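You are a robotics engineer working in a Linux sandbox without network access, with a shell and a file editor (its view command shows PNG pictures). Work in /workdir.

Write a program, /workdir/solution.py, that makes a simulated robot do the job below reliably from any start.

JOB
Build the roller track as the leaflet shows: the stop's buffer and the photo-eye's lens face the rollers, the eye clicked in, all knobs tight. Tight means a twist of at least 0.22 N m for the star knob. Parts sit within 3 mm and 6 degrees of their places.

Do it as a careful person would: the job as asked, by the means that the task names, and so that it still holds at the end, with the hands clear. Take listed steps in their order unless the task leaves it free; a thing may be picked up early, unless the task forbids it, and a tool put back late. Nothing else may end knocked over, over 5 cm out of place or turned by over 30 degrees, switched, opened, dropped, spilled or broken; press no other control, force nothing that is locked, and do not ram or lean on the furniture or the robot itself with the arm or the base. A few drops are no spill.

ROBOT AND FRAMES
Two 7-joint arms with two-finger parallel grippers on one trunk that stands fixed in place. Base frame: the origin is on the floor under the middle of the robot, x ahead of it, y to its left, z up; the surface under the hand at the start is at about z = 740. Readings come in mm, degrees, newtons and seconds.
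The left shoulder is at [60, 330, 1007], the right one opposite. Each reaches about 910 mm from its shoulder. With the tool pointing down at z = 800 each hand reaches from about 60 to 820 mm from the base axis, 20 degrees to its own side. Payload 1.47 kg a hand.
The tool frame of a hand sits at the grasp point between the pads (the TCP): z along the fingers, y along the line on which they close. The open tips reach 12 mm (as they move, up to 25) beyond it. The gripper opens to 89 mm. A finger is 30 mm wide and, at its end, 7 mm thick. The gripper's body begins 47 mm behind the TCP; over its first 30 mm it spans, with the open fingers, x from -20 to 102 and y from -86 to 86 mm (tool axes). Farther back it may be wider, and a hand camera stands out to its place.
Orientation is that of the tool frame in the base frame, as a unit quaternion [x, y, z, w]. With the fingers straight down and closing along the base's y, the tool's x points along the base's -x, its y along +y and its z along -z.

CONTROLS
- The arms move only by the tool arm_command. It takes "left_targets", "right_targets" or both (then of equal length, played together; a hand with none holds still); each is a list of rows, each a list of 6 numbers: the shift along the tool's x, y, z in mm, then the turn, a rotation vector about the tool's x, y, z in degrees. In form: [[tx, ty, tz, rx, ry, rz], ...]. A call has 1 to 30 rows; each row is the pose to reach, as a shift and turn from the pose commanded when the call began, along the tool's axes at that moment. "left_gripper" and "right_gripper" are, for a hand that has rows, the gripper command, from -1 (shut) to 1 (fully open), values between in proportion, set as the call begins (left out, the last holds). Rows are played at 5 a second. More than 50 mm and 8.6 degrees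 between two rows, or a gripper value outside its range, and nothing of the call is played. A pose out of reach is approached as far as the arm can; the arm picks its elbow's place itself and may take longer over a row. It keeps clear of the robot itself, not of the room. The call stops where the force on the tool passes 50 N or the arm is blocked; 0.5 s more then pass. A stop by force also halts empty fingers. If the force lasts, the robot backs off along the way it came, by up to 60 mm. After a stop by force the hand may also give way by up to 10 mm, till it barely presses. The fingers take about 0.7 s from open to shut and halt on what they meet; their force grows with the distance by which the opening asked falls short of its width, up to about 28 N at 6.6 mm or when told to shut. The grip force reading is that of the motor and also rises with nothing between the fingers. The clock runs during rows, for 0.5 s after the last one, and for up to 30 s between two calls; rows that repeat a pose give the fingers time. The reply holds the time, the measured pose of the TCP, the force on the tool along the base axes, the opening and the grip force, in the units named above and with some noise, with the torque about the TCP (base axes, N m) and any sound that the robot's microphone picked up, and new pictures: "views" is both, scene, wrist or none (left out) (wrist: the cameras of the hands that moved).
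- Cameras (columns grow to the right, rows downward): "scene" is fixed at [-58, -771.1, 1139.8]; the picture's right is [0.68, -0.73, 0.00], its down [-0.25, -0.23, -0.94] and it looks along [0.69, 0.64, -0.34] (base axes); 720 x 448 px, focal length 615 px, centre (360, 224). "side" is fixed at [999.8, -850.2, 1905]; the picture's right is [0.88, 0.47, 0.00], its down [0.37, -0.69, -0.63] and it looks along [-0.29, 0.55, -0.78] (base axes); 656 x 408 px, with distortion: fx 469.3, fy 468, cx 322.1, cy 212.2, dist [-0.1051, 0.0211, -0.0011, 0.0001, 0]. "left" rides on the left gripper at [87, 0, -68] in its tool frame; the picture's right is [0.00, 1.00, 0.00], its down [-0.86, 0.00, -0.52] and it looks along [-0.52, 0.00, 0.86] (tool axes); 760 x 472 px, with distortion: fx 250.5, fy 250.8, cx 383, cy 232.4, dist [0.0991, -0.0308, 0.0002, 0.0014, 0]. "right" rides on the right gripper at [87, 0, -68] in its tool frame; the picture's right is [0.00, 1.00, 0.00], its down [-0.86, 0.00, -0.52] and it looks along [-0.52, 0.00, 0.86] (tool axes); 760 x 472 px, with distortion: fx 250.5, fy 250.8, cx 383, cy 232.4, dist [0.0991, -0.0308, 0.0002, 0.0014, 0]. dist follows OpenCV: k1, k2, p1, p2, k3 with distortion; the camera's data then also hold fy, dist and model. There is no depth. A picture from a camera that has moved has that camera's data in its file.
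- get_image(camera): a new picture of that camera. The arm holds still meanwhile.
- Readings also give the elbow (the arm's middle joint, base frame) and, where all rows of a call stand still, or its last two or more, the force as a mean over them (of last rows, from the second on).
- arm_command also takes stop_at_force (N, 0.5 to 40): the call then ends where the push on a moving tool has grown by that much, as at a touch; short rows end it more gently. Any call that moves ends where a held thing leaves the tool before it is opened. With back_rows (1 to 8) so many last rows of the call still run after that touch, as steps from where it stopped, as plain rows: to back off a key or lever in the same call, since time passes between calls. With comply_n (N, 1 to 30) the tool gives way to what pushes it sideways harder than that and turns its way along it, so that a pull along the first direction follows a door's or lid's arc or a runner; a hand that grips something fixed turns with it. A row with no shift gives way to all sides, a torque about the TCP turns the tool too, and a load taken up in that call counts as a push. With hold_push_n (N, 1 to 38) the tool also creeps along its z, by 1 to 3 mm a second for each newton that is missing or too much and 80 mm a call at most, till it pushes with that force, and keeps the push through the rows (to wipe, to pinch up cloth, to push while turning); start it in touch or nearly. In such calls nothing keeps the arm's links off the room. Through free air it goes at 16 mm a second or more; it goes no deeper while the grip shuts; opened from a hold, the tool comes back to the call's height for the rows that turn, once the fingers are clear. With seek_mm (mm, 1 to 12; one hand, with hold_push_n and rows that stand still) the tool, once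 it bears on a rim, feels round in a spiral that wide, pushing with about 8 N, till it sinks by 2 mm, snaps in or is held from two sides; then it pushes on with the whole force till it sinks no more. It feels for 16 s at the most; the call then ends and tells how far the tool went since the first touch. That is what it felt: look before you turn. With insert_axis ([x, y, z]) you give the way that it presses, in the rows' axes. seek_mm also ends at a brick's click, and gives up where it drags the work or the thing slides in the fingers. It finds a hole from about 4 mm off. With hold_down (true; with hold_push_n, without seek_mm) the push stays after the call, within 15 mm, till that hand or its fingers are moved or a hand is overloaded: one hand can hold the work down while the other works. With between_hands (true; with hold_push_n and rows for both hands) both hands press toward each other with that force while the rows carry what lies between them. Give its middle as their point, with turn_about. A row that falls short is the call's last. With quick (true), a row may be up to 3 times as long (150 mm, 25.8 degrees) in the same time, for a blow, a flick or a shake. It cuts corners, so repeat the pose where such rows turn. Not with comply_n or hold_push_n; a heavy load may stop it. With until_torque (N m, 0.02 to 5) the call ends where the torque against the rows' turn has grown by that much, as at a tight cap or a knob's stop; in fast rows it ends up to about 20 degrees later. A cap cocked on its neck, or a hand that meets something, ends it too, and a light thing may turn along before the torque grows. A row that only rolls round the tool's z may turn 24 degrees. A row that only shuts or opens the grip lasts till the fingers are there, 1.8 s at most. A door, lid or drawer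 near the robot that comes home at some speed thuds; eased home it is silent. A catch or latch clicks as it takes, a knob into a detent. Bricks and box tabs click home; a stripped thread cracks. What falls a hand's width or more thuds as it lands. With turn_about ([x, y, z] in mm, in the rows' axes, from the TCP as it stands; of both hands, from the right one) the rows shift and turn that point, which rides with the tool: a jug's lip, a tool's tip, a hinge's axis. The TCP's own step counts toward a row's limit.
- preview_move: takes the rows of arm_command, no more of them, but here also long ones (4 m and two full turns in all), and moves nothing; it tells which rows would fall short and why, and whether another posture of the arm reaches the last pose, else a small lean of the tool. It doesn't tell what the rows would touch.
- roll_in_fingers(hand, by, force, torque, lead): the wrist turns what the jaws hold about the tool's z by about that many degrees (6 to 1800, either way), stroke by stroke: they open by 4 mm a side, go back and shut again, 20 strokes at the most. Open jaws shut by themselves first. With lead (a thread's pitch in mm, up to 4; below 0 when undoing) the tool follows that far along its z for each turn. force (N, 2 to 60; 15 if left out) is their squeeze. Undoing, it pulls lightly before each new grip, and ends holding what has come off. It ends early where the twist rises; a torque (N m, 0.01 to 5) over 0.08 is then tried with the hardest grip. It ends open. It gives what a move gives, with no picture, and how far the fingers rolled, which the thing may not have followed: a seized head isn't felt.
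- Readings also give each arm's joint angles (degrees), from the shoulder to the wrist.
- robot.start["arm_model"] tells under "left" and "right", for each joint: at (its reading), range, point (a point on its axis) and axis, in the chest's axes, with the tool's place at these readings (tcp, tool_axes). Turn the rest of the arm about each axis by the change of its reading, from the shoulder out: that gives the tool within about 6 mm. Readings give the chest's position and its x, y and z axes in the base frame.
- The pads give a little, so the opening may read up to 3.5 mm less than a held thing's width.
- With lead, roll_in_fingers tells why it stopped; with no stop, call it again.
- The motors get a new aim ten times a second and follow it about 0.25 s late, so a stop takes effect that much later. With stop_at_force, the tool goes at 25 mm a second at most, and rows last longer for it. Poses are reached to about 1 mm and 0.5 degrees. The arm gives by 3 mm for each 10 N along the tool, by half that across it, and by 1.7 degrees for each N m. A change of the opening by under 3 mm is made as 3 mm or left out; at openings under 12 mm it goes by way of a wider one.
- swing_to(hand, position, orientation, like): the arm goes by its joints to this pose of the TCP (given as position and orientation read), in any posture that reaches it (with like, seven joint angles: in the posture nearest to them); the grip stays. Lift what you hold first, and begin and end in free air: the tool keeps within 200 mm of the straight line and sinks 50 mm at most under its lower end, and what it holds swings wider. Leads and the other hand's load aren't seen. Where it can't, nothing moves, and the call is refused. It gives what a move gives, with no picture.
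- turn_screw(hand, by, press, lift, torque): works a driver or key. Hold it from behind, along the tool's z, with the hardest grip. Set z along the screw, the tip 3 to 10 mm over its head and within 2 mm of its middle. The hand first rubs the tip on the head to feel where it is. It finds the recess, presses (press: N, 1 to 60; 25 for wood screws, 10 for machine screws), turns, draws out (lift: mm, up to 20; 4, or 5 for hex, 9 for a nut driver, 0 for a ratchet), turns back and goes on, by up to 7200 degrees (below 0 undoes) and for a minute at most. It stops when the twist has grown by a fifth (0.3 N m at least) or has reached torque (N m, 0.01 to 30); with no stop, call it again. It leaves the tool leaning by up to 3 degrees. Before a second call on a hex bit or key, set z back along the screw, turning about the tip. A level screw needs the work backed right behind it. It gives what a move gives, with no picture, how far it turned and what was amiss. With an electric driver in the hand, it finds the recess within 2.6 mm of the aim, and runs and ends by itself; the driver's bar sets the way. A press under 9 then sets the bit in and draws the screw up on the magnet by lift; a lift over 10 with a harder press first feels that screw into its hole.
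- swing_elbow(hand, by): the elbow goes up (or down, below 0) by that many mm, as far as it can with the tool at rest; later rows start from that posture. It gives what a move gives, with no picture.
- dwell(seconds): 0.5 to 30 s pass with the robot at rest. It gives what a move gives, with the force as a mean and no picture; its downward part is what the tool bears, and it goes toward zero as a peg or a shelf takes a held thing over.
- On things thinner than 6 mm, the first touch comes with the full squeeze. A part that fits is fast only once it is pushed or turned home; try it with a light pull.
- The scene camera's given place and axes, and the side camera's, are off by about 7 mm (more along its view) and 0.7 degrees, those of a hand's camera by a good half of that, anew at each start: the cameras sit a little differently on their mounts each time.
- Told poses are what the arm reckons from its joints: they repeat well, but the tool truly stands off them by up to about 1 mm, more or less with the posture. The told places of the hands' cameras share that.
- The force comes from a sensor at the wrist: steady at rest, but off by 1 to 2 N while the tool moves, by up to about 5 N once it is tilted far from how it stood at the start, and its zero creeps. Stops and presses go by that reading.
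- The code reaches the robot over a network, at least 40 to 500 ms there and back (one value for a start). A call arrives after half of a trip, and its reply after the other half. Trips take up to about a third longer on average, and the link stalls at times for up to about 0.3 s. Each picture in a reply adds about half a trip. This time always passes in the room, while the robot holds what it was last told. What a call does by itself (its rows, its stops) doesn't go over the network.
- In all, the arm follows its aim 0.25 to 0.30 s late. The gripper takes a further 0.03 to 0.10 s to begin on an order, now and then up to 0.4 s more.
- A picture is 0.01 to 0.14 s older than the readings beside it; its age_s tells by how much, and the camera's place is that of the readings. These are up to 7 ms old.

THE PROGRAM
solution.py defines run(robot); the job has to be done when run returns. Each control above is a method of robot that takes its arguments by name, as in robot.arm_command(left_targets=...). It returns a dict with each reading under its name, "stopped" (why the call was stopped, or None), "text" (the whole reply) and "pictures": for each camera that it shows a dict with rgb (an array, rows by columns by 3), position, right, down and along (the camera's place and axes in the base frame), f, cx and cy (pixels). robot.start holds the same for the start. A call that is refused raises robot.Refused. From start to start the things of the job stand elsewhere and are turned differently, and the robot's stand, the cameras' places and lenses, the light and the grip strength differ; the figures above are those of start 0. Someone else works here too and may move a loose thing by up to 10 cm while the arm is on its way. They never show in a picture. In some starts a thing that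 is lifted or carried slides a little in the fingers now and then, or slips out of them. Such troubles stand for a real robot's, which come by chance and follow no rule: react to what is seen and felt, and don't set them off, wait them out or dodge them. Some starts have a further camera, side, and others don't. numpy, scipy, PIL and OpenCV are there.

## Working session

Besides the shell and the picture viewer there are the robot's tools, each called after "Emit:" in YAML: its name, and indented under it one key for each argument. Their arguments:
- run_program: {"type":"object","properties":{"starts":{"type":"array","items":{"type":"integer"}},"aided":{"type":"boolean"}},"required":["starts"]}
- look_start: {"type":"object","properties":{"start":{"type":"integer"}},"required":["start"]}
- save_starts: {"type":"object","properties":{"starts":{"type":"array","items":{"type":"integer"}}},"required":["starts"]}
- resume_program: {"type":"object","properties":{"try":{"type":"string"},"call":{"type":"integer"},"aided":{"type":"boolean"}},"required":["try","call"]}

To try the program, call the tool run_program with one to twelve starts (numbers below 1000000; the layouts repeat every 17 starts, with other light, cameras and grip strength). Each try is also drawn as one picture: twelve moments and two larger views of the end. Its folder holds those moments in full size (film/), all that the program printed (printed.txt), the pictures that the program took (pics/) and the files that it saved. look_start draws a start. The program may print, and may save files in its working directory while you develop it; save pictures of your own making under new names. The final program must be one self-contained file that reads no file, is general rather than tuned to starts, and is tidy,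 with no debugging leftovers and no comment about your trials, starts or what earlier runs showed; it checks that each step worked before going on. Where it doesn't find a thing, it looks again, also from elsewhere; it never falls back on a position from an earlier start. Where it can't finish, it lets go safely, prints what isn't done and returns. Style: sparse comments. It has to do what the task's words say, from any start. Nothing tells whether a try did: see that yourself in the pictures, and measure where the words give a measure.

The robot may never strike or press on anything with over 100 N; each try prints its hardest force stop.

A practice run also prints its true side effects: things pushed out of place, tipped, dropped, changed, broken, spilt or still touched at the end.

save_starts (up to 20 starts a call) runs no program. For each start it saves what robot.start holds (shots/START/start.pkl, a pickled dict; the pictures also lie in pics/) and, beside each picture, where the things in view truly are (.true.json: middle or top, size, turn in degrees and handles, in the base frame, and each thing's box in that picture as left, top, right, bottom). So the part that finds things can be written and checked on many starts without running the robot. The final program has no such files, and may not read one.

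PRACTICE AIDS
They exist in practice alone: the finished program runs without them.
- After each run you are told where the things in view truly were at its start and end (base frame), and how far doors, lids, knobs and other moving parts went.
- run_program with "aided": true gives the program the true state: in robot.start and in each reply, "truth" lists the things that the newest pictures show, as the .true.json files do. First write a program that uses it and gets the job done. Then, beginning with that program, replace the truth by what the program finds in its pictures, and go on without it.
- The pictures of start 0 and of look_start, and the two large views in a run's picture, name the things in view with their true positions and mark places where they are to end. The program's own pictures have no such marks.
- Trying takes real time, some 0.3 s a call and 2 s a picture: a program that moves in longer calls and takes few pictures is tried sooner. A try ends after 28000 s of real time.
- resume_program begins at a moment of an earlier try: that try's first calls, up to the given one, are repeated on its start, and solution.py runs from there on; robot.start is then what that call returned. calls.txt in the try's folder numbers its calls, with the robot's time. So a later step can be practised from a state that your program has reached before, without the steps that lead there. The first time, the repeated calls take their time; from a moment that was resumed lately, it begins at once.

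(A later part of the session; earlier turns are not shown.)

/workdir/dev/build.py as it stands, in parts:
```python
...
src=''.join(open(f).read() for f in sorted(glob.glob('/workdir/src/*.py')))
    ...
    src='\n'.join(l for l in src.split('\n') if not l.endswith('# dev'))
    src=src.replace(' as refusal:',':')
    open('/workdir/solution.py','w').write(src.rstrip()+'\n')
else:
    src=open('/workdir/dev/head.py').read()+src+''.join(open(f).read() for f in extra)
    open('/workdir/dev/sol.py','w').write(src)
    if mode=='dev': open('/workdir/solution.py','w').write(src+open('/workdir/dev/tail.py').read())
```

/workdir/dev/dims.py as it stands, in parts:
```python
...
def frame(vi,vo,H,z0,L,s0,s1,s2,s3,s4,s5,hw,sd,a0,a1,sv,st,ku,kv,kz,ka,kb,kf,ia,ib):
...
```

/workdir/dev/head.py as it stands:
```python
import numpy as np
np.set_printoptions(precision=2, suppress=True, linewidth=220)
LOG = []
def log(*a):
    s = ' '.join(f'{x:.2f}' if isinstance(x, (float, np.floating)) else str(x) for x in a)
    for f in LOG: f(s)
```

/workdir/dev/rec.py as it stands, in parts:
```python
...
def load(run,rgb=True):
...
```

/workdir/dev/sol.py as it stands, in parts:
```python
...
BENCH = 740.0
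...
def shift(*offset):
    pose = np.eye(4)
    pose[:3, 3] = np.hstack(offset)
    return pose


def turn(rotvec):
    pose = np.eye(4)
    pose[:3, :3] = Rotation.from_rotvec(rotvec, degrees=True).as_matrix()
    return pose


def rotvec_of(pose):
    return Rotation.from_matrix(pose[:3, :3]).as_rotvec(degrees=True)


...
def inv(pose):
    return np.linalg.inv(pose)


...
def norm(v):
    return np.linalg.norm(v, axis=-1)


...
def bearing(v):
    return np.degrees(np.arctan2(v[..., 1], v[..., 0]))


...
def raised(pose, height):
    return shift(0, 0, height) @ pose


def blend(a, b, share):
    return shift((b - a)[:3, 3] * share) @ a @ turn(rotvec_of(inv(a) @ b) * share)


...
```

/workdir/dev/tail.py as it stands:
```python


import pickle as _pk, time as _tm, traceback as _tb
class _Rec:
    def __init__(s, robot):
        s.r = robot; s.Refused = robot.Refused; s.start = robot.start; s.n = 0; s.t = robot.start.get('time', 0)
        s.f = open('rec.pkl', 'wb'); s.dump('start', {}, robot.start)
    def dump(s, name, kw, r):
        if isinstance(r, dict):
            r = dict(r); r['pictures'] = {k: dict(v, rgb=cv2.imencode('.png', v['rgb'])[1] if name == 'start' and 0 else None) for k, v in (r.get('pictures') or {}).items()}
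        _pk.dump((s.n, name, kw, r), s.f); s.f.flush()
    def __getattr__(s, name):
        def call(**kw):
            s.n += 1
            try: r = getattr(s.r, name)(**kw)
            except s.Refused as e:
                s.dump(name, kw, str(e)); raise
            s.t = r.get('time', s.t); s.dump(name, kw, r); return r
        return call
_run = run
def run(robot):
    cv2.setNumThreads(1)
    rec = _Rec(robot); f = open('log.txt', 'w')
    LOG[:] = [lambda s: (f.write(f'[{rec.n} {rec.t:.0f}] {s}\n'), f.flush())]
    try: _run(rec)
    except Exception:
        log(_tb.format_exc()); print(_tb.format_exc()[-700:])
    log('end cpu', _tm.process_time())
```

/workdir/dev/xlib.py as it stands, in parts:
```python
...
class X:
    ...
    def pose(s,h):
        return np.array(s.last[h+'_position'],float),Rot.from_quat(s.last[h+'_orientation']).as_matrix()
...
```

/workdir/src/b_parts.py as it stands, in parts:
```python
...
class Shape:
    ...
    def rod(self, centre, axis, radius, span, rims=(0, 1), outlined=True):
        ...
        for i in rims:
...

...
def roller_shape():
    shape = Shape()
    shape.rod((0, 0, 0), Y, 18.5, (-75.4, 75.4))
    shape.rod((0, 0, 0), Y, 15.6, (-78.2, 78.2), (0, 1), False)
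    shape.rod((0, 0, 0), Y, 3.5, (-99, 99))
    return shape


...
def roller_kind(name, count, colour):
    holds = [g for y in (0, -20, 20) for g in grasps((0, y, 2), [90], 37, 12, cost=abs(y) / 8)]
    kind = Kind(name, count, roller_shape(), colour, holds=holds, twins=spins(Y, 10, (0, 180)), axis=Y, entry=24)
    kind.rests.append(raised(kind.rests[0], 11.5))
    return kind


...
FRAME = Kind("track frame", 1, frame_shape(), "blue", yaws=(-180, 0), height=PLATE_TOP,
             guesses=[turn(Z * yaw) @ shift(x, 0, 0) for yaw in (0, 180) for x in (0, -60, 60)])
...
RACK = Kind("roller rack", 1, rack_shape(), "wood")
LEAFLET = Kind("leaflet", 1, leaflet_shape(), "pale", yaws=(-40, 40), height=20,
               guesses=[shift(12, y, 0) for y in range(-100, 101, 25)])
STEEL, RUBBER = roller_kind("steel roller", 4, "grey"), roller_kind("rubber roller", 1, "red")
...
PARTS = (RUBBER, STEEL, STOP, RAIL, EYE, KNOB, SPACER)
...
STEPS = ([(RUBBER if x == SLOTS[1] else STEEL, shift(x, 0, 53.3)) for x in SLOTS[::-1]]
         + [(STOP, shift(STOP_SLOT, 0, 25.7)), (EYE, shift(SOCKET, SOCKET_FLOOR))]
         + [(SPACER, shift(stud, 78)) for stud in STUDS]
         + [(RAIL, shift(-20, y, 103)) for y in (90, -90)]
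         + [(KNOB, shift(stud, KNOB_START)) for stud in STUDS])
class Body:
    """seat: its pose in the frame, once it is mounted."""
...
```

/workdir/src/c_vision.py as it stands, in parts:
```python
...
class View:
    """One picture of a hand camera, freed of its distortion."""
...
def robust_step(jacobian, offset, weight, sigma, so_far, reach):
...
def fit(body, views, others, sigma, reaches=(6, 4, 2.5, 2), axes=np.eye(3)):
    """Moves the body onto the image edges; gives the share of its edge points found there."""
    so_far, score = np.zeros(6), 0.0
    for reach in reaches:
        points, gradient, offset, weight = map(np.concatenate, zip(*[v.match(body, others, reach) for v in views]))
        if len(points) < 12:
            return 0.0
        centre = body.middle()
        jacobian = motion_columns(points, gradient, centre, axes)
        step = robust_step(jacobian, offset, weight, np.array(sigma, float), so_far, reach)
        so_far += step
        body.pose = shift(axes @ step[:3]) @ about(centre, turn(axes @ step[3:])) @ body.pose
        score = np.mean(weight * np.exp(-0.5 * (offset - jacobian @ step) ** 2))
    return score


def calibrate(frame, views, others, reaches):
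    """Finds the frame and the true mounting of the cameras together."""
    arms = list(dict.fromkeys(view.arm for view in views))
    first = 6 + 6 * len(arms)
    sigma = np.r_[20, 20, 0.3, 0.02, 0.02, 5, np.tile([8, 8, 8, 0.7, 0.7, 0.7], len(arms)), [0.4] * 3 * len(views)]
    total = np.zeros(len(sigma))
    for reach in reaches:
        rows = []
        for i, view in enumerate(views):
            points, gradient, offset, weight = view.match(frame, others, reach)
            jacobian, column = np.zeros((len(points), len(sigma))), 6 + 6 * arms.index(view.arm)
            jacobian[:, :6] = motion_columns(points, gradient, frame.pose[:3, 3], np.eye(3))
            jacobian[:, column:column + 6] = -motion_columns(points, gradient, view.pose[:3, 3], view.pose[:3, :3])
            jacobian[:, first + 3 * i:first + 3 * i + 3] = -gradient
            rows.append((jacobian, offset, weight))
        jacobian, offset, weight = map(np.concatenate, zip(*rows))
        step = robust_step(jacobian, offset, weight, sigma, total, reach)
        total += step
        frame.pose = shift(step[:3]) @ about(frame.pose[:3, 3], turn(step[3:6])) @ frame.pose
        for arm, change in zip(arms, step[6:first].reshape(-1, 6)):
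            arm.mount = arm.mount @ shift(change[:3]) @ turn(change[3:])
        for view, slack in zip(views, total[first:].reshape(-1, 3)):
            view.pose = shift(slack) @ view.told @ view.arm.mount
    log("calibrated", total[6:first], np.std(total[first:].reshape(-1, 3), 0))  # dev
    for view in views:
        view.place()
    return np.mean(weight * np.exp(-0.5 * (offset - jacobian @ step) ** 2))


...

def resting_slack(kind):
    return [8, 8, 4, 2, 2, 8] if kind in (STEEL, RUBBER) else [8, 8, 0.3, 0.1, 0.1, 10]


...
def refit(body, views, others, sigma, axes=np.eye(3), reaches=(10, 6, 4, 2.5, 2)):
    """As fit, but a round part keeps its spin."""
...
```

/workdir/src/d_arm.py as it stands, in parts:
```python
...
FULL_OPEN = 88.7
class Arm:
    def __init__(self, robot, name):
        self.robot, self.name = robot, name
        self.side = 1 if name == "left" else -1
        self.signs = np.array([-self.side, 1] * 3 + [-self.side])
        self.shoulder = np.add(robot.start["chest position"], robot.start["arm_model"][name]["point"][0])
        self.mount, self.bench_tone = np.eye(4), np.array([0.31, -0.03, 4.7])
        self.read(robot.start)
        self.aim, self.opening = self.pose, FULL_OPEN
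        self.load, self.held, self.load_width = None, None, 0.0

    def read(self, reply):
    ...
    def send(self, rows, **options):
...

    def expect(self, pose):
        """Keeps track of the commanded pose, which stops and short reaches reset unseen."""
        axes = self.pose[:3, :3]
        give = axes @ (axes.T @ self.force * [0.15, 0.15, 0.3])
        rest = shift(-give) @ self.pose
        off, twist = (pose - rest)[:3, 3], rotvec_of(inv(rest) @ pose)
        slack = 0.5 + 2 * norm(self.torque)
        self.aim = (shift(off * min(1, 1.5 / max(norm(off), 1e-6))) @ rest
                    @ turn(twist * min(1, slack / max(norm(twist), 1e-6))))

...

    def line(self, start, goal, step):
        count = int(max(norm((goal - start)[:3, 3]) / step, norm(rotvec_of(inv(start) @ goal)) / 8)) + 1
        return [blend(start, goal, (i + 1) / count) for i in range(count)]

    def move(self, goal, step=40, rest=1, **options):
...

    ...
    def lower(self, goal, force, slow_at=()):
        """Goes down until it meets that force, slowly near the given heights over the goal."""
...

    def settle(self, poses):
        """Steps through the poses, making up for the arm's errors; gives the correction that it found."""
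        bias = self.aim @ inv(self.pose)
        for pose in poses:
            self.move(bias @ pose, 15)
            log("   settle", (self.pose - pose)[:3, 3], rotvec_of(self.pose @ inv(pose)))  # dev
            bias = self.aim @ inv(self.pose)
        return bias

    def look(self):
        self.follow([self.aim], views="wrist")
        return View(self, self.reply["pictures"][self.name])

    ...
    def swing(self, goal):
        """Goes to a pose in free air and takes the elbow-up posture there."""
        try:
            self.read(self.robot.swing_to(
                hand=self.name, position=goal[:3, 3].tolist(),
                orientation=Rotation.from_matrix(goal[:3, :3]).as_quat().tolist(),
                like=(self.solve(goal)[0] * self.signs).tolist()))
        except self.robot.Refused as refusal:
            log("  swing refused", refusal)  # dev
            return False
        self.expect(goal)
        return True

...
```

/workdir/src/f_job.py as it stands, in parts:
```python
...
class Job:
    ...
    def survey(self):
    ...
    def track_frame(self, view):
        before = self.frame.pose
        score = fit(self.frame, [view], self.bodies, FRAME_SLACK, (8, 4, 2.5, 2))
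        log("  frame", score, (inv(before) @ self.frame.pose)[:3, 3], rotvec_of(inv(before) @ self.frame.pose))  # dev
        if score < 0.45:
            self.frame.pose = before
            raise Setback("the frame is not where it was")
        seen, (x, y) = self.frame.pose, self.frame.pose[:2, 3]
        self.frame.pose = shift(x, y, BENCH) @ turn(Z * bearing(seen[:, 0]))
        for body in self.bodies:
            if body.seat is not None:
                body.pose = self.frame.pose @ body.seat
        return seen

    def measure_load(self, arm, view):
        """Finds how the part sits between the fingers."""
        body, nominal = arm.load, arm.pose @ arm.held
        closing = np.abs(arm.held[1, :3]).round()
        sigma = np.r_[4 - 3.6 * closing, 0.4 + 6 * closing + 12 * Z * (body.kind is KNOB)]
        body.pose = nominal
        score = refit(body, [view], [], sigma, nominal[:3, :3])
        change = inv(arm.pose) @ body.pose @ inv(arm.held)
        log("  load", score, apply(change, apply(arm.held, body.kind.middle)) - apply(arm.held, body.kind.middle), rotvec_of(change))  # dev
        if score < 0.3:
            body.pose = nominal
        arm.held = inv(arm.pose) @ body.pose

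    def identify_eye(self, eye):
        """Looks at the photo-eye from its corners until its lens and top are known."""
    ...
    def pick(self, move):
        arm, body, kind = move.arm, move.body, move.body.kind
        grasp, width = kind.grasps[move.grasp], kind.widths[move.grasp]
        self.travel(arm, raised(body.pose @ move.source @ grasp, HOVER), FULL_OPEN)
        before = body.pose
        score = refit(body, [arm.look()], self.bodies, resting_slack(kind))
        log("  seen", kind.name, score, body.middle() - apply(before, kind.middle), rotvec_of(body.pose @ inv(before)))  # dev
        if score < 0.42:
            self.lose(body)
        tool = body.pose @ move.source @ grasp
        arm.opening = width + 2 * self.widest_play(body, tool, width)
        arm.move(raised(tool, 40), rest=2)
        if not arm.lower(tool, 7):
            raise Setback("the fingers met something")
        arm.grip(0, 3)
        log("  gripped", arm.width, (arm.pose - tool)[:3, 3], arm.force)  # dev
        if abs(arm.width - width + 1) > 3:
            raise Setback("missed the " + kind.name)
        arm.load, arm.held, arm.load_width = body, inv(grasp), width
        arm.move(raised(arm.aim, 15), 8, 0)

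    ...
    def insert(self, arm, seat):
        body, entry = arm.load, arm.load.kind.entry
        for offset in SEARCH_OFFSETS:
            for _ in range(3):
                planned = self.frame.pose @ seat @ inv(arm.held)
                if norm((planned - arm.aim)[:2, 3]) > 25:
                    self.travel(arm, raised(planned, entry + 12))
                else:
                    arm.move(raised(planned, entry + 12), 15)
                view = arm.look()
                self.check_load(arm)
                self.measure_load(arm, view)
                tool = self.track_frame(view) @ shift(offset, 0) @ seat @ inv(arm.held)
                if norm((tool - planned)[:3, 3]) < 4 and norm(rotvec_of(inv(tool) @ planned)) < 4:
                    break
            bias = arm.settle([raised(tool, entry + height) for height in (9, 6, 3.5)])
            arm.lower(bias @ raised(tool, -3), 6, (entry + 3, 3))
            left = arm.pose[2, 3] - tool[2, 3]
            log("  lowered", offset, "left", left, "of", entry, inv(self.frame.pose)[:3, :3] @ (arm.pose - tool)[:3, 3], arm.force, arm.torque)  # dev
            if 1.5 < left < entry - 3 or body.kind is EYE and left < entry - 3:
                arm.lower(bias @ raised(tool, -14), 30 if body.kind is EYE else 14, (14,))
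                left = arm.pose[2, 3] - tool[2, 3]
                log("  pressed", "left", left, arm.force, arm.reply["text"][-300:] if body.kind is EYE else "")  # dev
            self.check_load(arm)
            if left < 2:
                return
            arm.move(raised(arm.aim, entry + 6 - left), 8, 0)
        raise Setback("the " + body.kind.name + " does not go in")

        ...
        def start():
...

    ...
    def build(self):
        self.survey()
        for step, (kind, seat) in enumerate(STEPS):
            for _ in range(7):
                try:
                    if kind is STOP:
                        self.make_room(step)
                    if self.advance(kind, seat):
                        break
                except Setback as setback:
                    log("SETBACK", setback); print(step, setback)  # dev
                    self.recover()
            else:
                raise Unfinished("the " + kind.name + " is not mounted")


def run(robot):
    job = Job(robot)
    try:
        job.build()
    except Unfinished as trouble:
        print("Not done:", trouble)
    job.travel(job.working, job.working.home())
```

```bash
cd /workdir && python3 - <<'E'
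p='src/b_parts.py'; s=open(p).read()
s=s.replace('''    shape.rod((0, 0, 0), Y, 18.5, (-75.4, 75.4))
    shape.rod((0, 0, 0), Y, 15.6, (-78.2, 78.2), (0, 1), False)
    shape.rod((0, 0, 0), Y, 3.5, (-99, 99))''','''    shape.rod((0, 0, 0), Y, 19.05, (-75.1, 75.1))
    shape.rod((0, 0, 0), Y, 15.6, (-78.5, 78.5), (0, 1), False)
    shape.rod((0, 0, 0), Y, 3.5, (-98.8, 98.8))''')
s=s.replace("[90], 37, 12,","[90], 38, 12,").replace("raised(kind.rests[0], 11.5)","raised(kind.rests[0], 11)")
open(p,'w').write(s)

p='src/c_vision.py'; s=open(p).read()
s=s.replace('''        step = robust_step(jacobian, offset, weight, np.array(sigma, float), so_far, reach)''','''        trust = min(1.0, 40 * len(views) / len(points))
        step = robust_step(jacobian, offset, trust * weight, np.array(sigma, float), so_far, reach)''')
s=s.replace('''def resting_slack(kind):
    return [8, 8, 4, 2, 2, 8] if kind in (STEEL, RUBBER) else [8, 8, 0.3, 0.1, 0.1, 10]''','''def resting_slack(kind=None):
    return [8, 8, 3, 1.5, 1.5, 8] if kind in (STEEL, RUBBER) else [8, 8, 0.2, 0.1, 0.1, 10]''')
s=s.replace('''    arms = list(dict.fromkeys(view.arm for view in views))
''','''    arms = list(dict.fromkeys(view.arm for view in views))
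    frame.pose = levelled(frame.pose)
''').replace("np.r_[20, 20, 0.3, 0.02, 0.02, 5,","np.r_[20, 20, 0.05, 0.005, 0.005, 5,")
s=s.replace('''def calibrate(''','''def levelled(pose):
    return shift(pose[:2, 3], BENCH) @ turn(Z * bearing(pose[:, 0]))


def calibrate(''')
open(p,'w').write(s)

p='src/d_arm.py'; s=open(p).read()
a=s.index('    def expect'); b=s.index('    def line')
s=s[:a]+'''    def expect(self, pose=None):
        """Keeps track of the commanded pose, which stops and short reaches reset unseen."""
        on_course = pose is not None and norm((pose - self.pose)[:3, 3]) < 2.5
        self.readings = min(self.readings + 1, 6) if on_course else 1
        self.aim = blend(pose, self.pose, 1 / self.readings) if on_course else self.pose

    def follow(self, poses, **options):
        """Plays the poses as rows; tells whether all were played."""
        for first in range(0, len(poses), 30):
            batch = poses[first:first + 30]
            steps = [inv(self.aim) @ pose for pose in batch]
            if self.send([np.r_[step[:3, 3], rotvec_of(step)] for step in steps], **options):
                self.expect()
                log("  stop", self.name, self.reply["stopped"][:70], self.pose[:3, 3], self.force)  # dev
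                return False
            self.expect(batch[-1])
        return True

'''+s[b:]
a=s.index('    def settle'); b=s.index('    def look')
s=s[:a]+s[b:]
s=s.replace("self.aim, self.opening = self.pose, FULL_OPEN","self.aim, self.readings, self.opening = self.pose, 1, FULL_OPEN")
s=s.replace("        self.expect(goal)\n        return True","        self.expect()\n        return True")
s=s.replace('''        return View(self, self.reply''','''        snapshot("look")  # dev
        return View(self, self.reply''')
open(p,'w').write(s)

p='src/f_job.py'; s=open(p).read()
s=s.replace('''        seen, (x, y) = self.frame.pose, self.frame.pose[:2, 3]
        self.frame.pose = shift(x, y, BENCH) @ turn(Z * bearing(seen[:, 0]))
''','''        seen = self.frame.pose
        self.frame.pose = levelled(seen)
''')
s=s.replace("score = refit(body, [arm.look()], self.bodies, resting_slack(kind))","score = refit(body, [arm.look()], self.bodies, resting_slack())")
s=s.replace('''            bias = arm.settle([raised(tool, entry + height) for height in (9, 6, 3.5)])
            arm.lower(bias @ raised(tool, -3), 6, (entry + 3, 3))''','''            arm.move(raised(tool, entry + 6), 15)
            log("  above", inv(self.frame.pose)[:3, :3] @ (arm.pose - tool)[:3, 3], rotvec_of(arm.pose @ inv(tool)))  # dev
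            arm.lower(raised(tool, -4), 6, (entry + 4, 4))''').replace("arm.lower(bias @ raised(tool, -14)","arm.lower(raised(tool, -14)")
s=s.replace("if 1.5 < left < entry - 3 or","if 2.5 < left < entry - 3 or").replace("            if left < 2:\n","            if left < 3:\n")
a=s.index('        body.pose = nominal\n        score = refit'); b=s.index('        change = inv(arm.pose)')
s=s[:a]+'''        body.pose = nominal
        score = refit(body, [view], [], sigma / 4, nominal[:3, :3], (5, 3, 2, 2))
        unmoved, body.pose = body.pose, nominal
        loose = refit(body, [view], [], sigma, nominal[:3, :3], (16, 10, 6, 4, 2.5, 2))
        log("  load scores", score, loose, (inv(unmoved) @ body.pose)[:3, 3], rotvec_of(inv(unmoved) @ body.pose))  # dev
        if loose < score + 0.06:
            body.pose = unmoved
        score = max(score, loose)
'''+s[b:]
s=s.replace('''        self.survey()
        for step, (kind, seat) in enumerate(STEPS):
''','''        first = resume(self)  # dev
        if first is None:  # dev
          self.survey()
        for step, (kind, seat) in enumerate(STEPS):
            if step < (first or 0): continue  # dev
            self.step = step; snapshot("step")  # dev
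''')
s=s.replace("    job = Job(robot)\n","    job = Job(robot)\n    JOB[:] = [job]  # dev\n")
open(p,'w').write(s)

s=open('dev/head.py').read()
if 'snapshot' not in s: s+='''JOB = []
def state_of(j):
    return dict(bodies=[(b.kind.name, b.pose, b.seat, b.oriented) for b in j.bodies], outline=j.outline, step=getattr(j, 'step', None), working=j.working and j.working.name,
                arms=[{k: (j.bodies.index(v) if k == 'load' and v in j.bodies else None if k == 'load' else v) for k, v in vars(a).items() if k not in ('robot', 'reply')} for a in j.arms])
def restore(j, st):
    KN = {k.name: k for k in (FRAME, RACK, LEAFLET) + PARTS}
    j.bodies = []
    for n, P, seat, o in st['bodies']:
        b = Body(KN[n], P); b.seat, b.oriented = seat, o; j.bodies.append(b)
    j.frame = j.bodies[0] if j.bodies else None; j.outline = st['outline']
    for a, d in zip(j.arms, st['arms']):
        vars(a).update(d); a.load = None if d['load'] is None else j.bodies[d['load']]
    j.working = {a.name: a for a in j.arms}.get(st['working'])
def snapshot(tag):
    import pickle
    if JOB and hasattr(JOB[0].arms[0].robot, 'n'):
        with open('state.pkl', 'ab') as f: pickle.dump((JOB[0].arms[0].robot.n, tag, state_of(JOB[0])), f)
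def states(run):
    import pickle
    out = []
    with open(run + '/state.pkl', 'rb') as f:
        while True:
            try: out.append(pickle.load(f))
            except Exception: return out
def resume(j):
    import os
    if j.arms[0].robot.start.get('time', 0) < 1: return None
    here = np.array(j.arms[0].robot.start['left_position'] + j.arms[0].robot.start['right_position'])
    for line in open('/workdir/dev/resume.txt'):
        run, n = line.split()
        st = [s for k, t, s in states('/workdir/runs/' + run) if k == int(n) and t == 'step'][0]
        if np.abs(np.r_[st['arms'][0]['pose'][:3, 3], st['arms'][1]['pose'][:3, 3]] - here).max() < 3:
            restore(j, st); return st['step']
'''
open('dev/head.py','w').write(s+'\n\n')
s=open('dev/tail.py').read()
s=s.replace("s.start = robot.start;","s.start = dict(_pk.load(open('/workdir/shots/0/start.pkl', 'rb')), **robot.start);")
open('dev/tail.py','w').write(s)
s=open('dev/build.py').read()
s=s.replace("    src=src.replace(' as refusal:',':')","    src=src.replace(' as refusal:',':').replace(' as setback:',':').replace('          self.survey()','        self.survey()')")
open('dev/build.py','w').write(s)
E
python3 dev/build.py dev; python3 -c "import solution"
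```

```text
(no output)
```

Emit:
run_program:
  starts: [68,70,71]

```text
start 68: the program ran to its end; ended at 986 s after 489 calls; force stops 0; side effects: none; picture: runs/010_start68/film.png
truly, at the start (base frame, mm): track frame middle [562.0, 77.0, 802.0], turned -91.0 degrees; steel roller middle [599.0, 388.0, 770.0], turned 8.0 degrees; rubber roller middle [799.0, 453.0, 759.0], turned -150.0 degrees; steel roller middle [480.0, 372.0, 770.0], turned 8.0 degrees; steel roller middle [658.0, 396.0, 770.0], turned 8.0 degrees; steel roller middle [539.0, 380.0, 770.0], turned 8.0 degrees; end stop middle [340.0, -146.0, 773.0], turned 178.0 degrees; guide rail middle [570.0, -495.0, 749.0], turned -3.0 degrees; spacer middle [508.0, -150.0, 756.0], turned -97.0 degrees; spacer middle [396.0, -112.0, 756.0], turned -71.0 degrees; guide rail middle [617.0, -232.0, 749.0], turned 180.0 degrees; spacer middle [589.0, -436.0, 756.0], turned 98.0 degrees; spacer middle [655.0, -326.0, 756.0], turned 77.0 degrees; photo-eye middle [689.0, -164.0, 750.0], turned -47.0 degrees; star knob middle [561.0, -134.0, 755.0], turned 72.0 degrees; star knob middle [597.0, -304.0, 755.0], turned 97.0 degrees
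truly, at the end (base frame, mm): track frame middle [562.0, 77.0, 802.0], turned -91.0 degrees; steel roller middle [539.0, 98.0, 793.0], turned -91.0 degrees; rubber roller middle [539.0, 157.0, 793.0], turned -91.0 degrees; steel roller middle [538.0, -23.0, 793.0], turned 89.0 degrees; steel roller middle [539.0, 37.0, 793.0], turned 90.0 degrees; steel roller middle [541.0, 217.0, 793.0], turned 89.0 degrees; end stop middle [538.0, -72.0, 799.0], turned -91.0 degrees; guide rail middle [450.0, 98.0, 843.0], turned 89.0 degrees; spacer middle [448.0, 9.0, 818.0], turned -128.0 degrees; spacer middle [631.0, 187.0, 818.0], turned 33.0 degrees; guide rail middle [629.0, 97.0, 843.0], turned -91.0 degrees; spacer middle [451.0, 189.0, 818.0], turned 112.0 degrees; spacer middle [627.0, 7.0, 818.0], turned 46.0 degrees; photo-eye middle [665.0, -42.0, 813.0], turned -90.0 degrees; star knob middle [448.0, 9.0, 867.0], turned 92.0 degrees; star knob middle [628.0, 6.0, 867.0], turned 96.0 degrees

start 70: the program ran to its end; ended at 1033 s after 505 calls; force stops 0; side effects: none; picture: runs/010_start70/film.png
truly, at the start (base frame, mm): track frame middle [509.0, -55.0, 802.0], turned -87.0 degrees; steel roller middle [591.0, 313.0, 770.0], turned -4.0 degrees; rubber roller middle [807.0, 249.0, 762.0], turned -93.0 degrees; steel roller middle [397.0, 323.0, 759.0], turned 179.0 degrees; steel roller middle [651.0, 309.0, 770.0], turned -4.0 degrees; steel roller middle [531.0, 316.0, 770.0], turned -4.0 degrees; end stop middle [341.0, 22.0, 773.0], turned 178.0 degrees; guide rail middle [506.0, -288.0, 749.0], turned 1.0 degrees; spacer middle [742.0, -524.0, 756.0], turned 49.0 degrees; spacer middle [338.0, -219.0, 756.0], turned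 75.0 degrees; guide rail middle [502.0, -356.0, 749.0], turned 4.0 degrees; spacer middle [719.0, -371.0, 756.0], turned 160.0 degrees; spacer middle [642.0, -486.0, 756.0], turned -7.0 degrees; photo-eye middle [665.0, -570.0, 750.0], turned 83.0 degrees; star knob middle [428.0, -467.0, 755.0], turned 14.0 degrees; star knob middle [791.0, -361.0, 755.0], turned 166.0 degrees
truly, at the end (base frame, mm): track frame middle [508.0, -55.0, 802.0], turned -87.0 degrees; steel roller middle [485.0, -36.0, 793.0], turned -87.0 degrees; rubber roller middle [481.0, 23.0, 793.0], turned -87.0 degrees; steel roller middle [490.0, -156.0, 793.0], turned -87.0 degrees; steel roller middle [488.0, -96.0, 793.0], turned -87.0 degrees; steel roller middle [478.0, 83.0, 793.0], turned -87.0 degrees; end stop middle [493.0, -205.0, 799.0], turned -87.0 degrees; guide rail middle [395.0, -40.0, 843.0], turned 93.0 degrees; spacer middle [390.0, 49.0, 818.0], turned 113.0 degrees; spacer middle [570.0, 58.0, 818.0], turned 93.0 degrees; guide rail middle [574.0, -30.0, 843.0], turned 93.0 degrees; spacer middle [399.0, -131.0, 818.0], turned 148.0 degrees; spacer middle [579.0, -121.0, 818.0], turned -18.0 degrees; photo-eye middle [619.0, -167.0, 813.0], turned -87.0 degrees; star knob middle [579.0, -121.0, 867.0], turned 27.0 degrees; star knob middle [399.0, -131.0, 867.0], turned -58.0 degrees

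start 71: the program ran to its end; ended at 1127 s after 519 calls; force stops 0; side effects: track knob2 is still touched; picture: runs/010_start71/film.png
truly, at the start (base frame, mm): track frame middle [694.0, 10.0, 802.0], turned -91.0 degrees; steel roller middle [625.0, 325.0, 770.0], turned 0.0 degrees; rubber roller middle [814.0, 358.0, 759.0], turned 172.0 degrees; steel roller middle [505.0, 325.0, 770.0], turned 0.0 degrees; steel roller middle [685.0, 325.0, 770.0], turned 0.0 degrees; steel roller middle [565.0, 325.0, 770.0], turned 0.0 degrees; end stop middle [536.0, 77.0, 773.0], turned 0.0 degrees; guide rail middle [624.0, -239.0, 749.0], turned 1.0 degrees; spacer middle [518.0, -73.0, 756.0], turned 108.0 degrees; spacer middle [817.0, -229.0, 756.0], turned 24.0 degrees; guide rail middle [696.0, -316.0, 749.0], turned 2.0 degrees; spacer middle [634.0, -477.0, 756.0], turned -115.0 degrees; spacer middle [519.0, -461.0, 756.0], turned 41.0 degrees; photo-eye middle [501.0, -339.0, 750.0], turned 66.0 degrees; star knob middle [440.0, -119.0, 755.0], turned 43.0 degrees; star knob middle [811.0, -425.0, 755.0], turned -21.0 degrees
truly, at the end (base frame, mm): track frame middle [694.0, 10.0, 802.0], turned -91.0 degrees; steel roller middle [671.0, 31.0, 793.0], turned 89.0 degrees; rubber roller middle [672.0, 91.0, 793.0], turned 89.0 degrees; steel roller middle [668.0, -89.0, 793.0], turned 89.0 degrees; steel roller middle [673.0, 150.0, 793.0], turned 89.0 degrees; steel roller middle [670.0, -29.0, 793.0], turned 89.0 degrees; end stop middle [668.0, -138.0, 799.0], turned -91.0 degrees; guide rail middle [581.0, 32.0, 843.0], turned 89.0 degrees; spacer middle [762.0, 119.0, 818.0], turned 107.0 degrees; spacer middle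 [582.0, 123.0, 818.0], turned 54.0 degrees; guide rail middle [761.0, 29.0, 843.0], turned 89.0 degrees; spacer middle [759.0, -61.0, 818.0], turned -87.0 degrees; spacer middle [580.0, -58.0, 818.0], turned 55.0 degrees; photo-eye middle [796.0, -109.0, 814.0], turned -91.0 degrees; star knob middle [762.0, 119.0, 867.0], turned 43.0 degrees; star knob middle [811.0, -425.0, 755.0], turned -21.0 degrees
15 the star knob does not go in
Not done: holding
```

```bash
cd /workdir; grep -v '   ? \|have\|route\|  stop ' runs/010_start68/log.txt | cut -c1-170 | sed -n '1,14p;50,200p'
```

```text
[33 69] calibrated [-0.61  0.88 -4.96 -0.45  0.27  0.09 -1.03  0.47  4.06 -0.09  0.19 -0.22] [0.27 0.3  0.16]
[33 69] frame 0.84 [538.74  77.66 739.99] -90.66
[33 69]   eye support [ 1.97 -0.22 -0.24 -2.66]
[33 69] move steel roller [100.    0.   53.3] left cost 8.88 from [479.9  372.28 770.59] to [537.59 -22.33 793.29] lean 0.00
[36 106]   seen steel roller 0.83 [-0.13 -0.39  0.  ] [-0.   -0.   -0.09]
[39 111]   gripped 38.10 [-0.15 -0.14 -0.14] [-0.36  0.45  0.27]
[42 118]   load scores 0.71 0.75 [-0.04 -0.07  0.42] [-0.03  0.   -0.15]
[42 118]   load 0.75 [0.37 0.01 0.08] [0.   0.26 0.01]
[42 118]   frame 0.81 [-0.23  0.22  0.11] [-0.    0.01  0.05]
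[43 119]   above [ 0.39 -0.32 29.86] [ 0.33 -0.03  0.25]
[44 123]   lowered (0, 0) left -0.04 of 24 [ 0.49  0.38 -0.04] [ 0.   0.1 -1.9] [-0.01 -0.03 -0.03]
[47 126]   frame 0.81 [0.2  0.08 0.18] [-0.    0.01 -0.03]
[47 126]   verify steel roller 0.77 [ 0.47 -0.71  0.04] [-0.05  0.   -0.14]
[47 126] move steel roller [40.   0.  53.3] left cost 9.52 from [658.28 396.74 770.5 ] to [538.59  37.69 793.3 ] lean 12.78
[95 224]   above [-0.01 -0.12 29.78] [-0.07  0.17 -0.09]
[96 228]   lowered (0, 0) left 0.28 of 24 [0.48 0.48 0.28] [-0.2  0.2 -1.8] [ 0.   -0.04  0.01]
[99 232]   frame 0.81 [-0.    0.    0.05] [-0. -0.  0.]
[99 232]   verify steel roller 0.74 [ 0.82 -0.39  0.1 ] [-0.02 -0.   -0.15]
[99 232] move end stop [152.    0.   25.7] left cost 7.41 from [ 339.51 -145.51  773.04] to [537.46 -74.55 765.7 ] lean 8.00
[101 238]   seen end stop 0.90 [ 0.53 -0.37  0.01] [ 0.   -0.   -0.12]
[104 243]   gripped 24.10 [0.37 0.07 0.09] [-0.26  0.33  0.35]
[107 250]   load scores 0.80 0.88 [-0.07 -0.87  0.8 ] [-0.77 -0.09 -0.14]
[107 250]   load 0.88 [-0.36 -0.15 -1.06] [-0.13 -0.95  0.15]
[107 250]   frame 0.78 [0.   0.1  0.08] [-0.    0.   -0.06]
[108 251]   above [ 0.04 -0.02 42.2 ] [-0.07  0.    0.04]
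[109 255]   lowered (0, 0) left 1.40 of 36 [-0.27  0.67  1.4 ] [-0.6  0.3 -1.5] [-0.02 -0.11  0.  ]
[112 258]   frame 0.80 [-0.01 -0.13  0.08] [-0.01  0.    0.01]
[112 258]   verify end stop 0.95 [1.1  0.21 0.72] [-0.09  0.11  0.03]
[112 258] move photo-eye [118.  126.8  50.5] right cost 28.19 from [ 688.72 -164.69  749.97] to [ 380.48 -402.17  750.01] lean 8.00
[115 267]   seen photo-eye 0.86 [-0.05  0.92 -0.03] [0.   0.   0.49]
[118 272]   gripped 45.90 [ 0.08  0.44 -0.53] [0.03 0.46 0.28]
[121 278]   load scores 0.93 0.97 [-0.73 -0.51  0.02] [0.04 0.02 0.45]
[121 278]   load 0.97 [-0.43 -0.    0.54] [ 0.   -1.26 -0.  ]
[123 282]   put down [ 0.   -0.25 -0.23] [0.4 0.7 0.9]
[125 285] move photo-eye [118.  126.8  50.5] right cost 19.94 from [ 399.97 -390.27  750.  ] to [664.47 -41.99 790.5 ] lean 30.00
[127 291]   seen photo-eye 0.85 [ 1.74 -0.61 -0.01] [-0.   0.  -0.1]
[130 297]   gripped 30.00 [0.12 0.09 0.15] [-0.14  0.2   3.19]
[133 304]   load scores 0.93 0.87 [1.58 0.16 0.34] [ 0.03 -3.45  0.01]
[133 304]   load 0.93 [-0.46 -0.02  0.59] [ 0.   -0.59 -0.  ]
[133 304]   frame 0.73 [ 1.2  -1.15  0.06] [-0.   -0.    0.16]
[134 306]   above [-0.72  0.05 16.  ] [-0.1  -0.06  0.07]
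[135 309]   lowered (0, 0) left 1.00 of 10 [-0.42  0.85  1.  ] [ 0.   1.6 -0.5] [ 0.18 -0.34 -0.2 ]
[136 311]   pressed left -0.30 [-4.3 -0.2 17.2] _grip_force: 27.7
right_joint angles: [-1.9, 42.3, 23.8, 87.8, 18.7, 45.4, 93.2]
right_elbow: [293.2, -316.0, 1191.1]
right joints allow a turn about the tool's z of: [90.0, -310.0]
chest position: [-0.2, 0.2, 1007.0]
chest axes: [[1.0, 0.0, 0.0005], [0.0, 1.0, 0.0], [-0.0005, 0.0, 1.0]]
heard: snap
[139 314]   frame 0.76 [0.4  0.11 0.05] [-0.   -0.   -0.02]
[139 314]   verify photo-eye 0.93 [ 1.55  0.14 -0.67] [-0.42  0.93 -0.58]
[139 314] move spacer [-110.   90.   78.] left cost 10.84 from [ 394.86 -112.52  755.92] to [628.96 185.05 818.  ] lean 0.00
[142 324]   seen spacer 0.70 [ 1.09  0.86 -0.  ] [ 0. -0. -0.]
[145 329]   gripped 20.00 [-0.86 -0.44 -1.  ] [ 0.19 -0.1   0.39]
[148 336]   load scores 0.87 0.88 [-0.33 -0.05  0.42] [ 0.01 -0.37 -0.  ]
[148 336]   load 0.88 [-0.56 -0.   -0.77] [-0.   -0.68  0.  ]
[148 336]   frame 0.84 [-1.71  0.71  0.01] [ 0.    0.   -0.05]
[149 337]   above [-0.54  0.03 68.67] [-0.11  0.22 -0.  ]
[150 343]   lowered (0, 0) left -0.43 of 63 [-0.04  0.03 -0.43] [-0.5  0.1  0.4] [ 0.   -0.06  0.  ]
[153 346]   frame 0.83 [-0.12  0.17  0.02] [-0.   -0.   -0.01]
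[153 346]   verify spacer 0.88 [ 0.91 -0.09 -0.38] [-0.59  0.25 -0.  ]
[153 346] move spacer [70. 90. 78.] right cost 9.37 from [ 654.49 -325.86  756.34] to [628.15   6.78 818.  ] lean 0.00
[156 353]   seen spacer 0.78 [0.97 0.65 0.  ] [ 0.  0. -0.]
[159 359]   gripped 19.20 [ 0.23 -0.28 -0.03] [-0.31  0.2   0.79]
[162 365]   load scores 0.78 0.75 [-2.46 -0.07  1.81] [ 0.05  1.33 -0.  ]
[162 365]   load 0.78 [-0.42 -0.01 -0.35] [-0.   -0.28  0.  ]
[162 365]   frame 0.87 [ 0.76 -0.32  0.02] [-0.   -0.   -0.04]
[163 366]   above [-0.11  0.27 69.04] [-0.17 -0.03 -0.12]
[164 371]   lowered (0, 0) left 0.54 of 63 [-0.11  0.57  0.54] [-0.5  0.3  1.1] [-0.06 -0.06  0.01]
[167 375]   frame 0.84 [0.   0.1  0.04] [-0.   -0.   -0.06]
[167 375]   verify spacer 0.95 [ 0.26  0.81 -0.14] [ 0.07 -0.06  0.  ]
[167 375] move spacer [-110.  -90.   78.] right cost 10.69 from [ 587.98 -435.25  756.15] to [449.95 187.99 818.  ] lean 15.00
[169 381]   seen spacer 0.78 [ 0.2  -0.36 -0.  ] [-0. -0.  0.]
[172 387]   gripped 19.60 [ 0.91 -0.26 -0.09] [-0.39  0.2  -0.37]
[175 394]   load scores 0.82 0.86 [ 0.38 -0.13 -0.47] [ 0.02 -0.26 -0.  ]
[175 394]   load 0.86 [-1.13 -0.01 -0.78] [-0.   -0.51 -0.  ]
[175 394]   frame 0.88 [-0.18 -0.04 -0.02] [0.   0.   0.02]
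[176 395]   above [-0.44 -0.02 68.66] [0.07 0.11 0.09]
[177 401]   lowered (0, 0) left 0.16 of 63 [-0.05  0.68  0.16] [-0.9 -0.2 -0.4] [ 0.01 -0.16  0.01]
[180 405]   frame 0.86 [-0.34 -0.02 -0.02] [ 0.   -0.    0.03]
[180 405]   verify spacer 0.85 [ 0.47  0.09 -0.51] [-0.47  0.2   0.  ]
[180 405] move spacer [ 70. -90.  78.] right cost 10.65 from [ 507.55 -150.26  755.94] to [447.8    8.45 818.  ] lean 15.00
[182 410]   seen spacer 0.83 [ 0.14 -0.01 -0.  ] [-0.  0. -0.]
[185 415]   gripped 19.60 [-0.   -0.56  0.42] [-1.09 -0.24 -0.75]
[188 420]   load scores 0.75 0.80 [ 0.42 -0.12 -0.59] [-0.   -0.24  0.  ]
[188 420]   load 0.80 [-0.39 -0.01 -0.08] [-0.  -0.8 -0. ]
[188 420]   frame 0.85 [ 0.13  0.14 -0.01] [ 0.   -0.   -0.02]
[189 422]   above [-0.92 -0.36 68.99] [ 0.09 -0.07 -0.03]
[190 427]   lowered (0, 0) left 0.29 of 63 [0.07 0.45 0.29] [-0.9 -0.2 -0.4] [ 0.   -0.15  0.02]
[193 431]   frame 0.79 [-0.    0.04 -0.01] [0. 0. 0.]
[193 431]   verify spacer 0.87 [0.76 0.38 0.2 ] [-0.27 -0.23  0.  ]
[193 431] move guide rail [-20.  90. 103.] right cost 8.20 from [ 616.28 -231.9   749.61] to [628.97  96.29 843.  ] lean 15.00
[195 436]   seen guide rail 0.94 [-0.12  0.29  0.02] [-0.    0.    0.03]
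[198 441]   gripped 25.90 [-0.2   0.26  0.41] [-0.82 -0.16 -0.38]
[201 448]   load scores 0.78 0.84 [ 0.   -0.13 -0.08] [ 0.01 -0.04  0.02]
[201 448]   load 0.84 [-0.16 -0.07  0.38] [ 0.01  0.06 -0.07]
[201 448]   frame 0.82 [-0.33 -0.39 -0.02] [0.   0.   0.07]
[202 449]   above [ 0.08  0.03 36.83] [ 0.01 -0.22 -0.19]
[203 454]   lowered (0, 0) left 0.43 of 31 [0.27 1.03 0.43] [-1.2 -0.2 -0.3] [ 0.12 -0.24 -0.08]
[206 457]   frame 0.83 [ 0.3  -0.25 -0.03] [-0.    0.    0.01]
[206 457]   verify guide rail 0.97 [0.68 0.64 0.78] [-0.02  0.18 -0.14]
[206 457] move guide rail [-20. -90. 103.] right cost 7.09 from [ 568.95 -493.98  749.17] to [448.31  98.25 843.  ] lean 0.00
[208 463]   seen guide rail 0.92 [0.45 0.35 0.02] [0. 0. 0.]
[211 468]   gripped 25.90 [ 0.19  0.23 -0.04] [-0.56 -0.07  0.83]
[214 476]   load scores 0.90 0.89 [-0.01 -0.02  0.04] [ 0.    0.01 -0.  ]
[214 476]   load 0.90 [ 0.39 -0.01 -0.27] [-0.   -0.13 -0.01]
[214 476]   frame 0.79 [-0.21  1.47 -0.01] [ 0.    0.   -0.02]
[215 477]   above [-0.06  0.21 36.73] [-0.13  0.16 -0.05]
[216 481]   lowered (0, 0) left 0.53 of 31 [-0.26 -0.19  0.53] [-2.1  0.2  0.4] [ 0.02 -0.04  0.01]
[219 484]   frame 0.77 [-0.09 -0.28  0.  ] [0.   0.   0.01]
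[219 484]   verify guide rail 0.97 [-0.11  0.53  0.95] [-0.02  0.07 -0.04]
[219 484] move star knob [-110.    90.   119.2] left cost 7.00 from [ 425.46 -225.65  753.68] to [630.41 186.71 859.2 ] lean 8.00
[222 494]   seen star knob 0.57 [ 0.6  -0.81  0.01] [ 0.  0. -0.]
[225 499]   gripped 37.70 [-1.24 -0.61 -0.02] [-0.3   0.08  0.47]
[228 506]   load scores 0.77 0.48 [-0.4 -0.4  2.6] [-1.95 -9.55  0.01]
[228 506]   load 0.77 [ 0.19  0.22 -0.01] [-0.02 -0.77 -0.  ]
[228 506]   frame 0.79 [-0.19 -0.36  0.02] [-0.    0.   -0.06]
[229 507]   above [ 0.23 -0.01 10.96] [-0.1  -0.13 -0.04]
[230 509]   lowered (0, 0) left 0.16 of 5.80 [ 0.33 -0.    0.16] [ 0.1 -0.2  0.1] [0.03 0.01 0.  ]
[233 513]   frame 0.81 [ 0.02 -0.39  0.02] [-0.   -0.    0.08]
[233 513]   verify star knob 0.76 [ 0.73 -0.39 -0.08] [-0.27  0.24 -0.  ]
[233 513]   strokes left [ 0. -0.  0.] -50 292
[235 519]   frame 0.76 [-0.49  0.42 -0.1 ] [ 0.   -0.   -0.03]
[237 522]   knob 0 37.40 [-2.02 -0.7   0.68] [ 0.    0.03 -0.01]
[239 526]   turned 292.03 37.40 [-1.7 -2.4  0.5] [ 0.04 -0.06  0.04]
[243 532]   knob 292.03 37.70 [-1.08 -0.69  0.77] [-0.06  0.04  0.02]
[245 536]   turned 292.53 37.70 [-3.7 -2.3  0.6] [ 0.   -0.03  0.04]
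[249 543]   knob 584.56 37.70 [-2.27 -0.62  0.49] [-0.03 -0.02 -0.01]
[251 547]   turned 292.27 37.70 [-3.4 -2.2  1.4] [ 0.04 -0.1   0.04]
[255 554]   knob 876.83 37.40 [-2.26 -0.94 -0.33] [-0.02 -0.09  0.03]
[257 558]   turned 292.16 37.40 [-3.2 -2.5  0.9] [ 0.09 -0.04  0.04]
[261 564]   knob 1169.00 38.10 [-1.21 -0.62  0.58] [-0.1   0.15  0.02]
[263 568]   turned 292.16 38.10 [-5.  -2.3  2.6] [ 0.06 -0.07  0.04]
[267 576]   knob 1461.16 37.70 [-2.72 -1.38  0.79] [ 0.04 -0.04  0.02]
[269 580]   turned 292.39 37.70 [-3.6 -1.7  0.7] [-0.04 -0.06  0.03]
[273 587]   knob 1753.55 37.40 [-3.2  -1.25  1.82] [-0.05  0.08 -0.02]
[276 596]   turned 292.10 37.40 [-4.  -2.4  3. ] [0.1  0.   0.03]
[280 603]   knob 2045.65 38.10 [-2.96 -1.11  1.13] [ 0.05 -0.05  0.04]
[282 608]   turned 138.72 38.10 [0.3 0.1 0.5] [-0.27  0.1  -0.32]
[283 609]   tight after 6.07
[284 610] move star knob [ 70.   90.  119.2] right cost 7.00 from [ 597.37 -304.44  753.76] to [628.23   7.37 859.2 ] lean 8.00
[287 617]   seen star knob 0.78 [0.7  0.78 0.01] [-0.  0. -0.]
[290 622]   gripped 38.10 [0.14 0.38 0.1 ] [-0.53  0.35  0.18]
[293 628]   load scores 0.63 0.76 [ 0.01 -0.29  0.15] [ 0.22 -0.37 -0.  ]
[293 628]   load 0.76 [ 0.03 -0.13 -0.36] [-0.21 -0.65 -0.03]
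[293 628]   frame 0.83 [ 0.48 -0.49 -0.05] [ 0.   -0.    0.03]
[294 629]   above [-0.48 -0.92 11.93] [ 0.02 -0.06  0.1 ]
[295 631]   lowered (0, 0) left 5.83 of 5.80 [-0.19 -0.22  5.83] [-0.3 -0.1  0.3] [-0.1  -0.15 -0.02]
[298 634]   load scores 0.69 0.77 [ 0.15 -0.21 -0.14] [ 0.19 -0.09 -0.  ]
[298 634]   load 0.77 [-0.02 -0.04  0.03] [-0.19 -0.13 -0.03]
[298 634]   frame 0.83 [ 0.11 -0.09 -0.05] [ 0.01 -0.    0.01]
[299 635]   above [-0.42  0.14 11.91] [-0.21 -0.04  0.1 ]
[300 637]   lowered (0, 0) left 0.61 of 5.80 [-0.02  0.75  0.61] [0.2 0.5 0.4] [-0.11 -0.14 -0.02]
[303 641]   frame 0.87 [ 0.15 -0.26 -0.06] [ 0.   -0.   -0.04]
[303 641]   verify star knob 0.82 [0.87 0.47 0.71] [-0.15  0.01 -0.  ]
[303 641]   strokes right [ 0. -0.  0.] -2 292
[305 646]   frame 0.82 [ 0.4  -0.29 -0.03] [-0.   -0.    0.04]
[307 650]   knob 0 38.10 [0.17 0.66 0.87] [-0.1  -0.09 -0.02]
[309 654]   turned 292.21 37.70 [0.4 1.  1.9] [-0.06 -0.06  0.03]
[313 660]   knob 292.21 37.70 [-1.46  0.92  1.08] [-0.08 -0.03  0.  ]
[315 664]   turned 292.34 37.70 [-0.8 -1.7  1.7] [-0.09 -0.07  0.  ]
[319 670]   knob 584.55 37.40 [-0.08  1.07  0.62] [-0.12 -0.06  0.02]
[321 675]   turned 292.37 37.40 [2.2 0.8 1.6] [-0.1  -0.09  0.05]
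[325 681]   knob 876.93 38.10 [-0.36  0.39  0.86] [-0.07 -0.06  0.  ]
[327 685]   turned 292.36 38.10 [2.7 0.9 1.2] [-0.08 -0.03  0.03]
```

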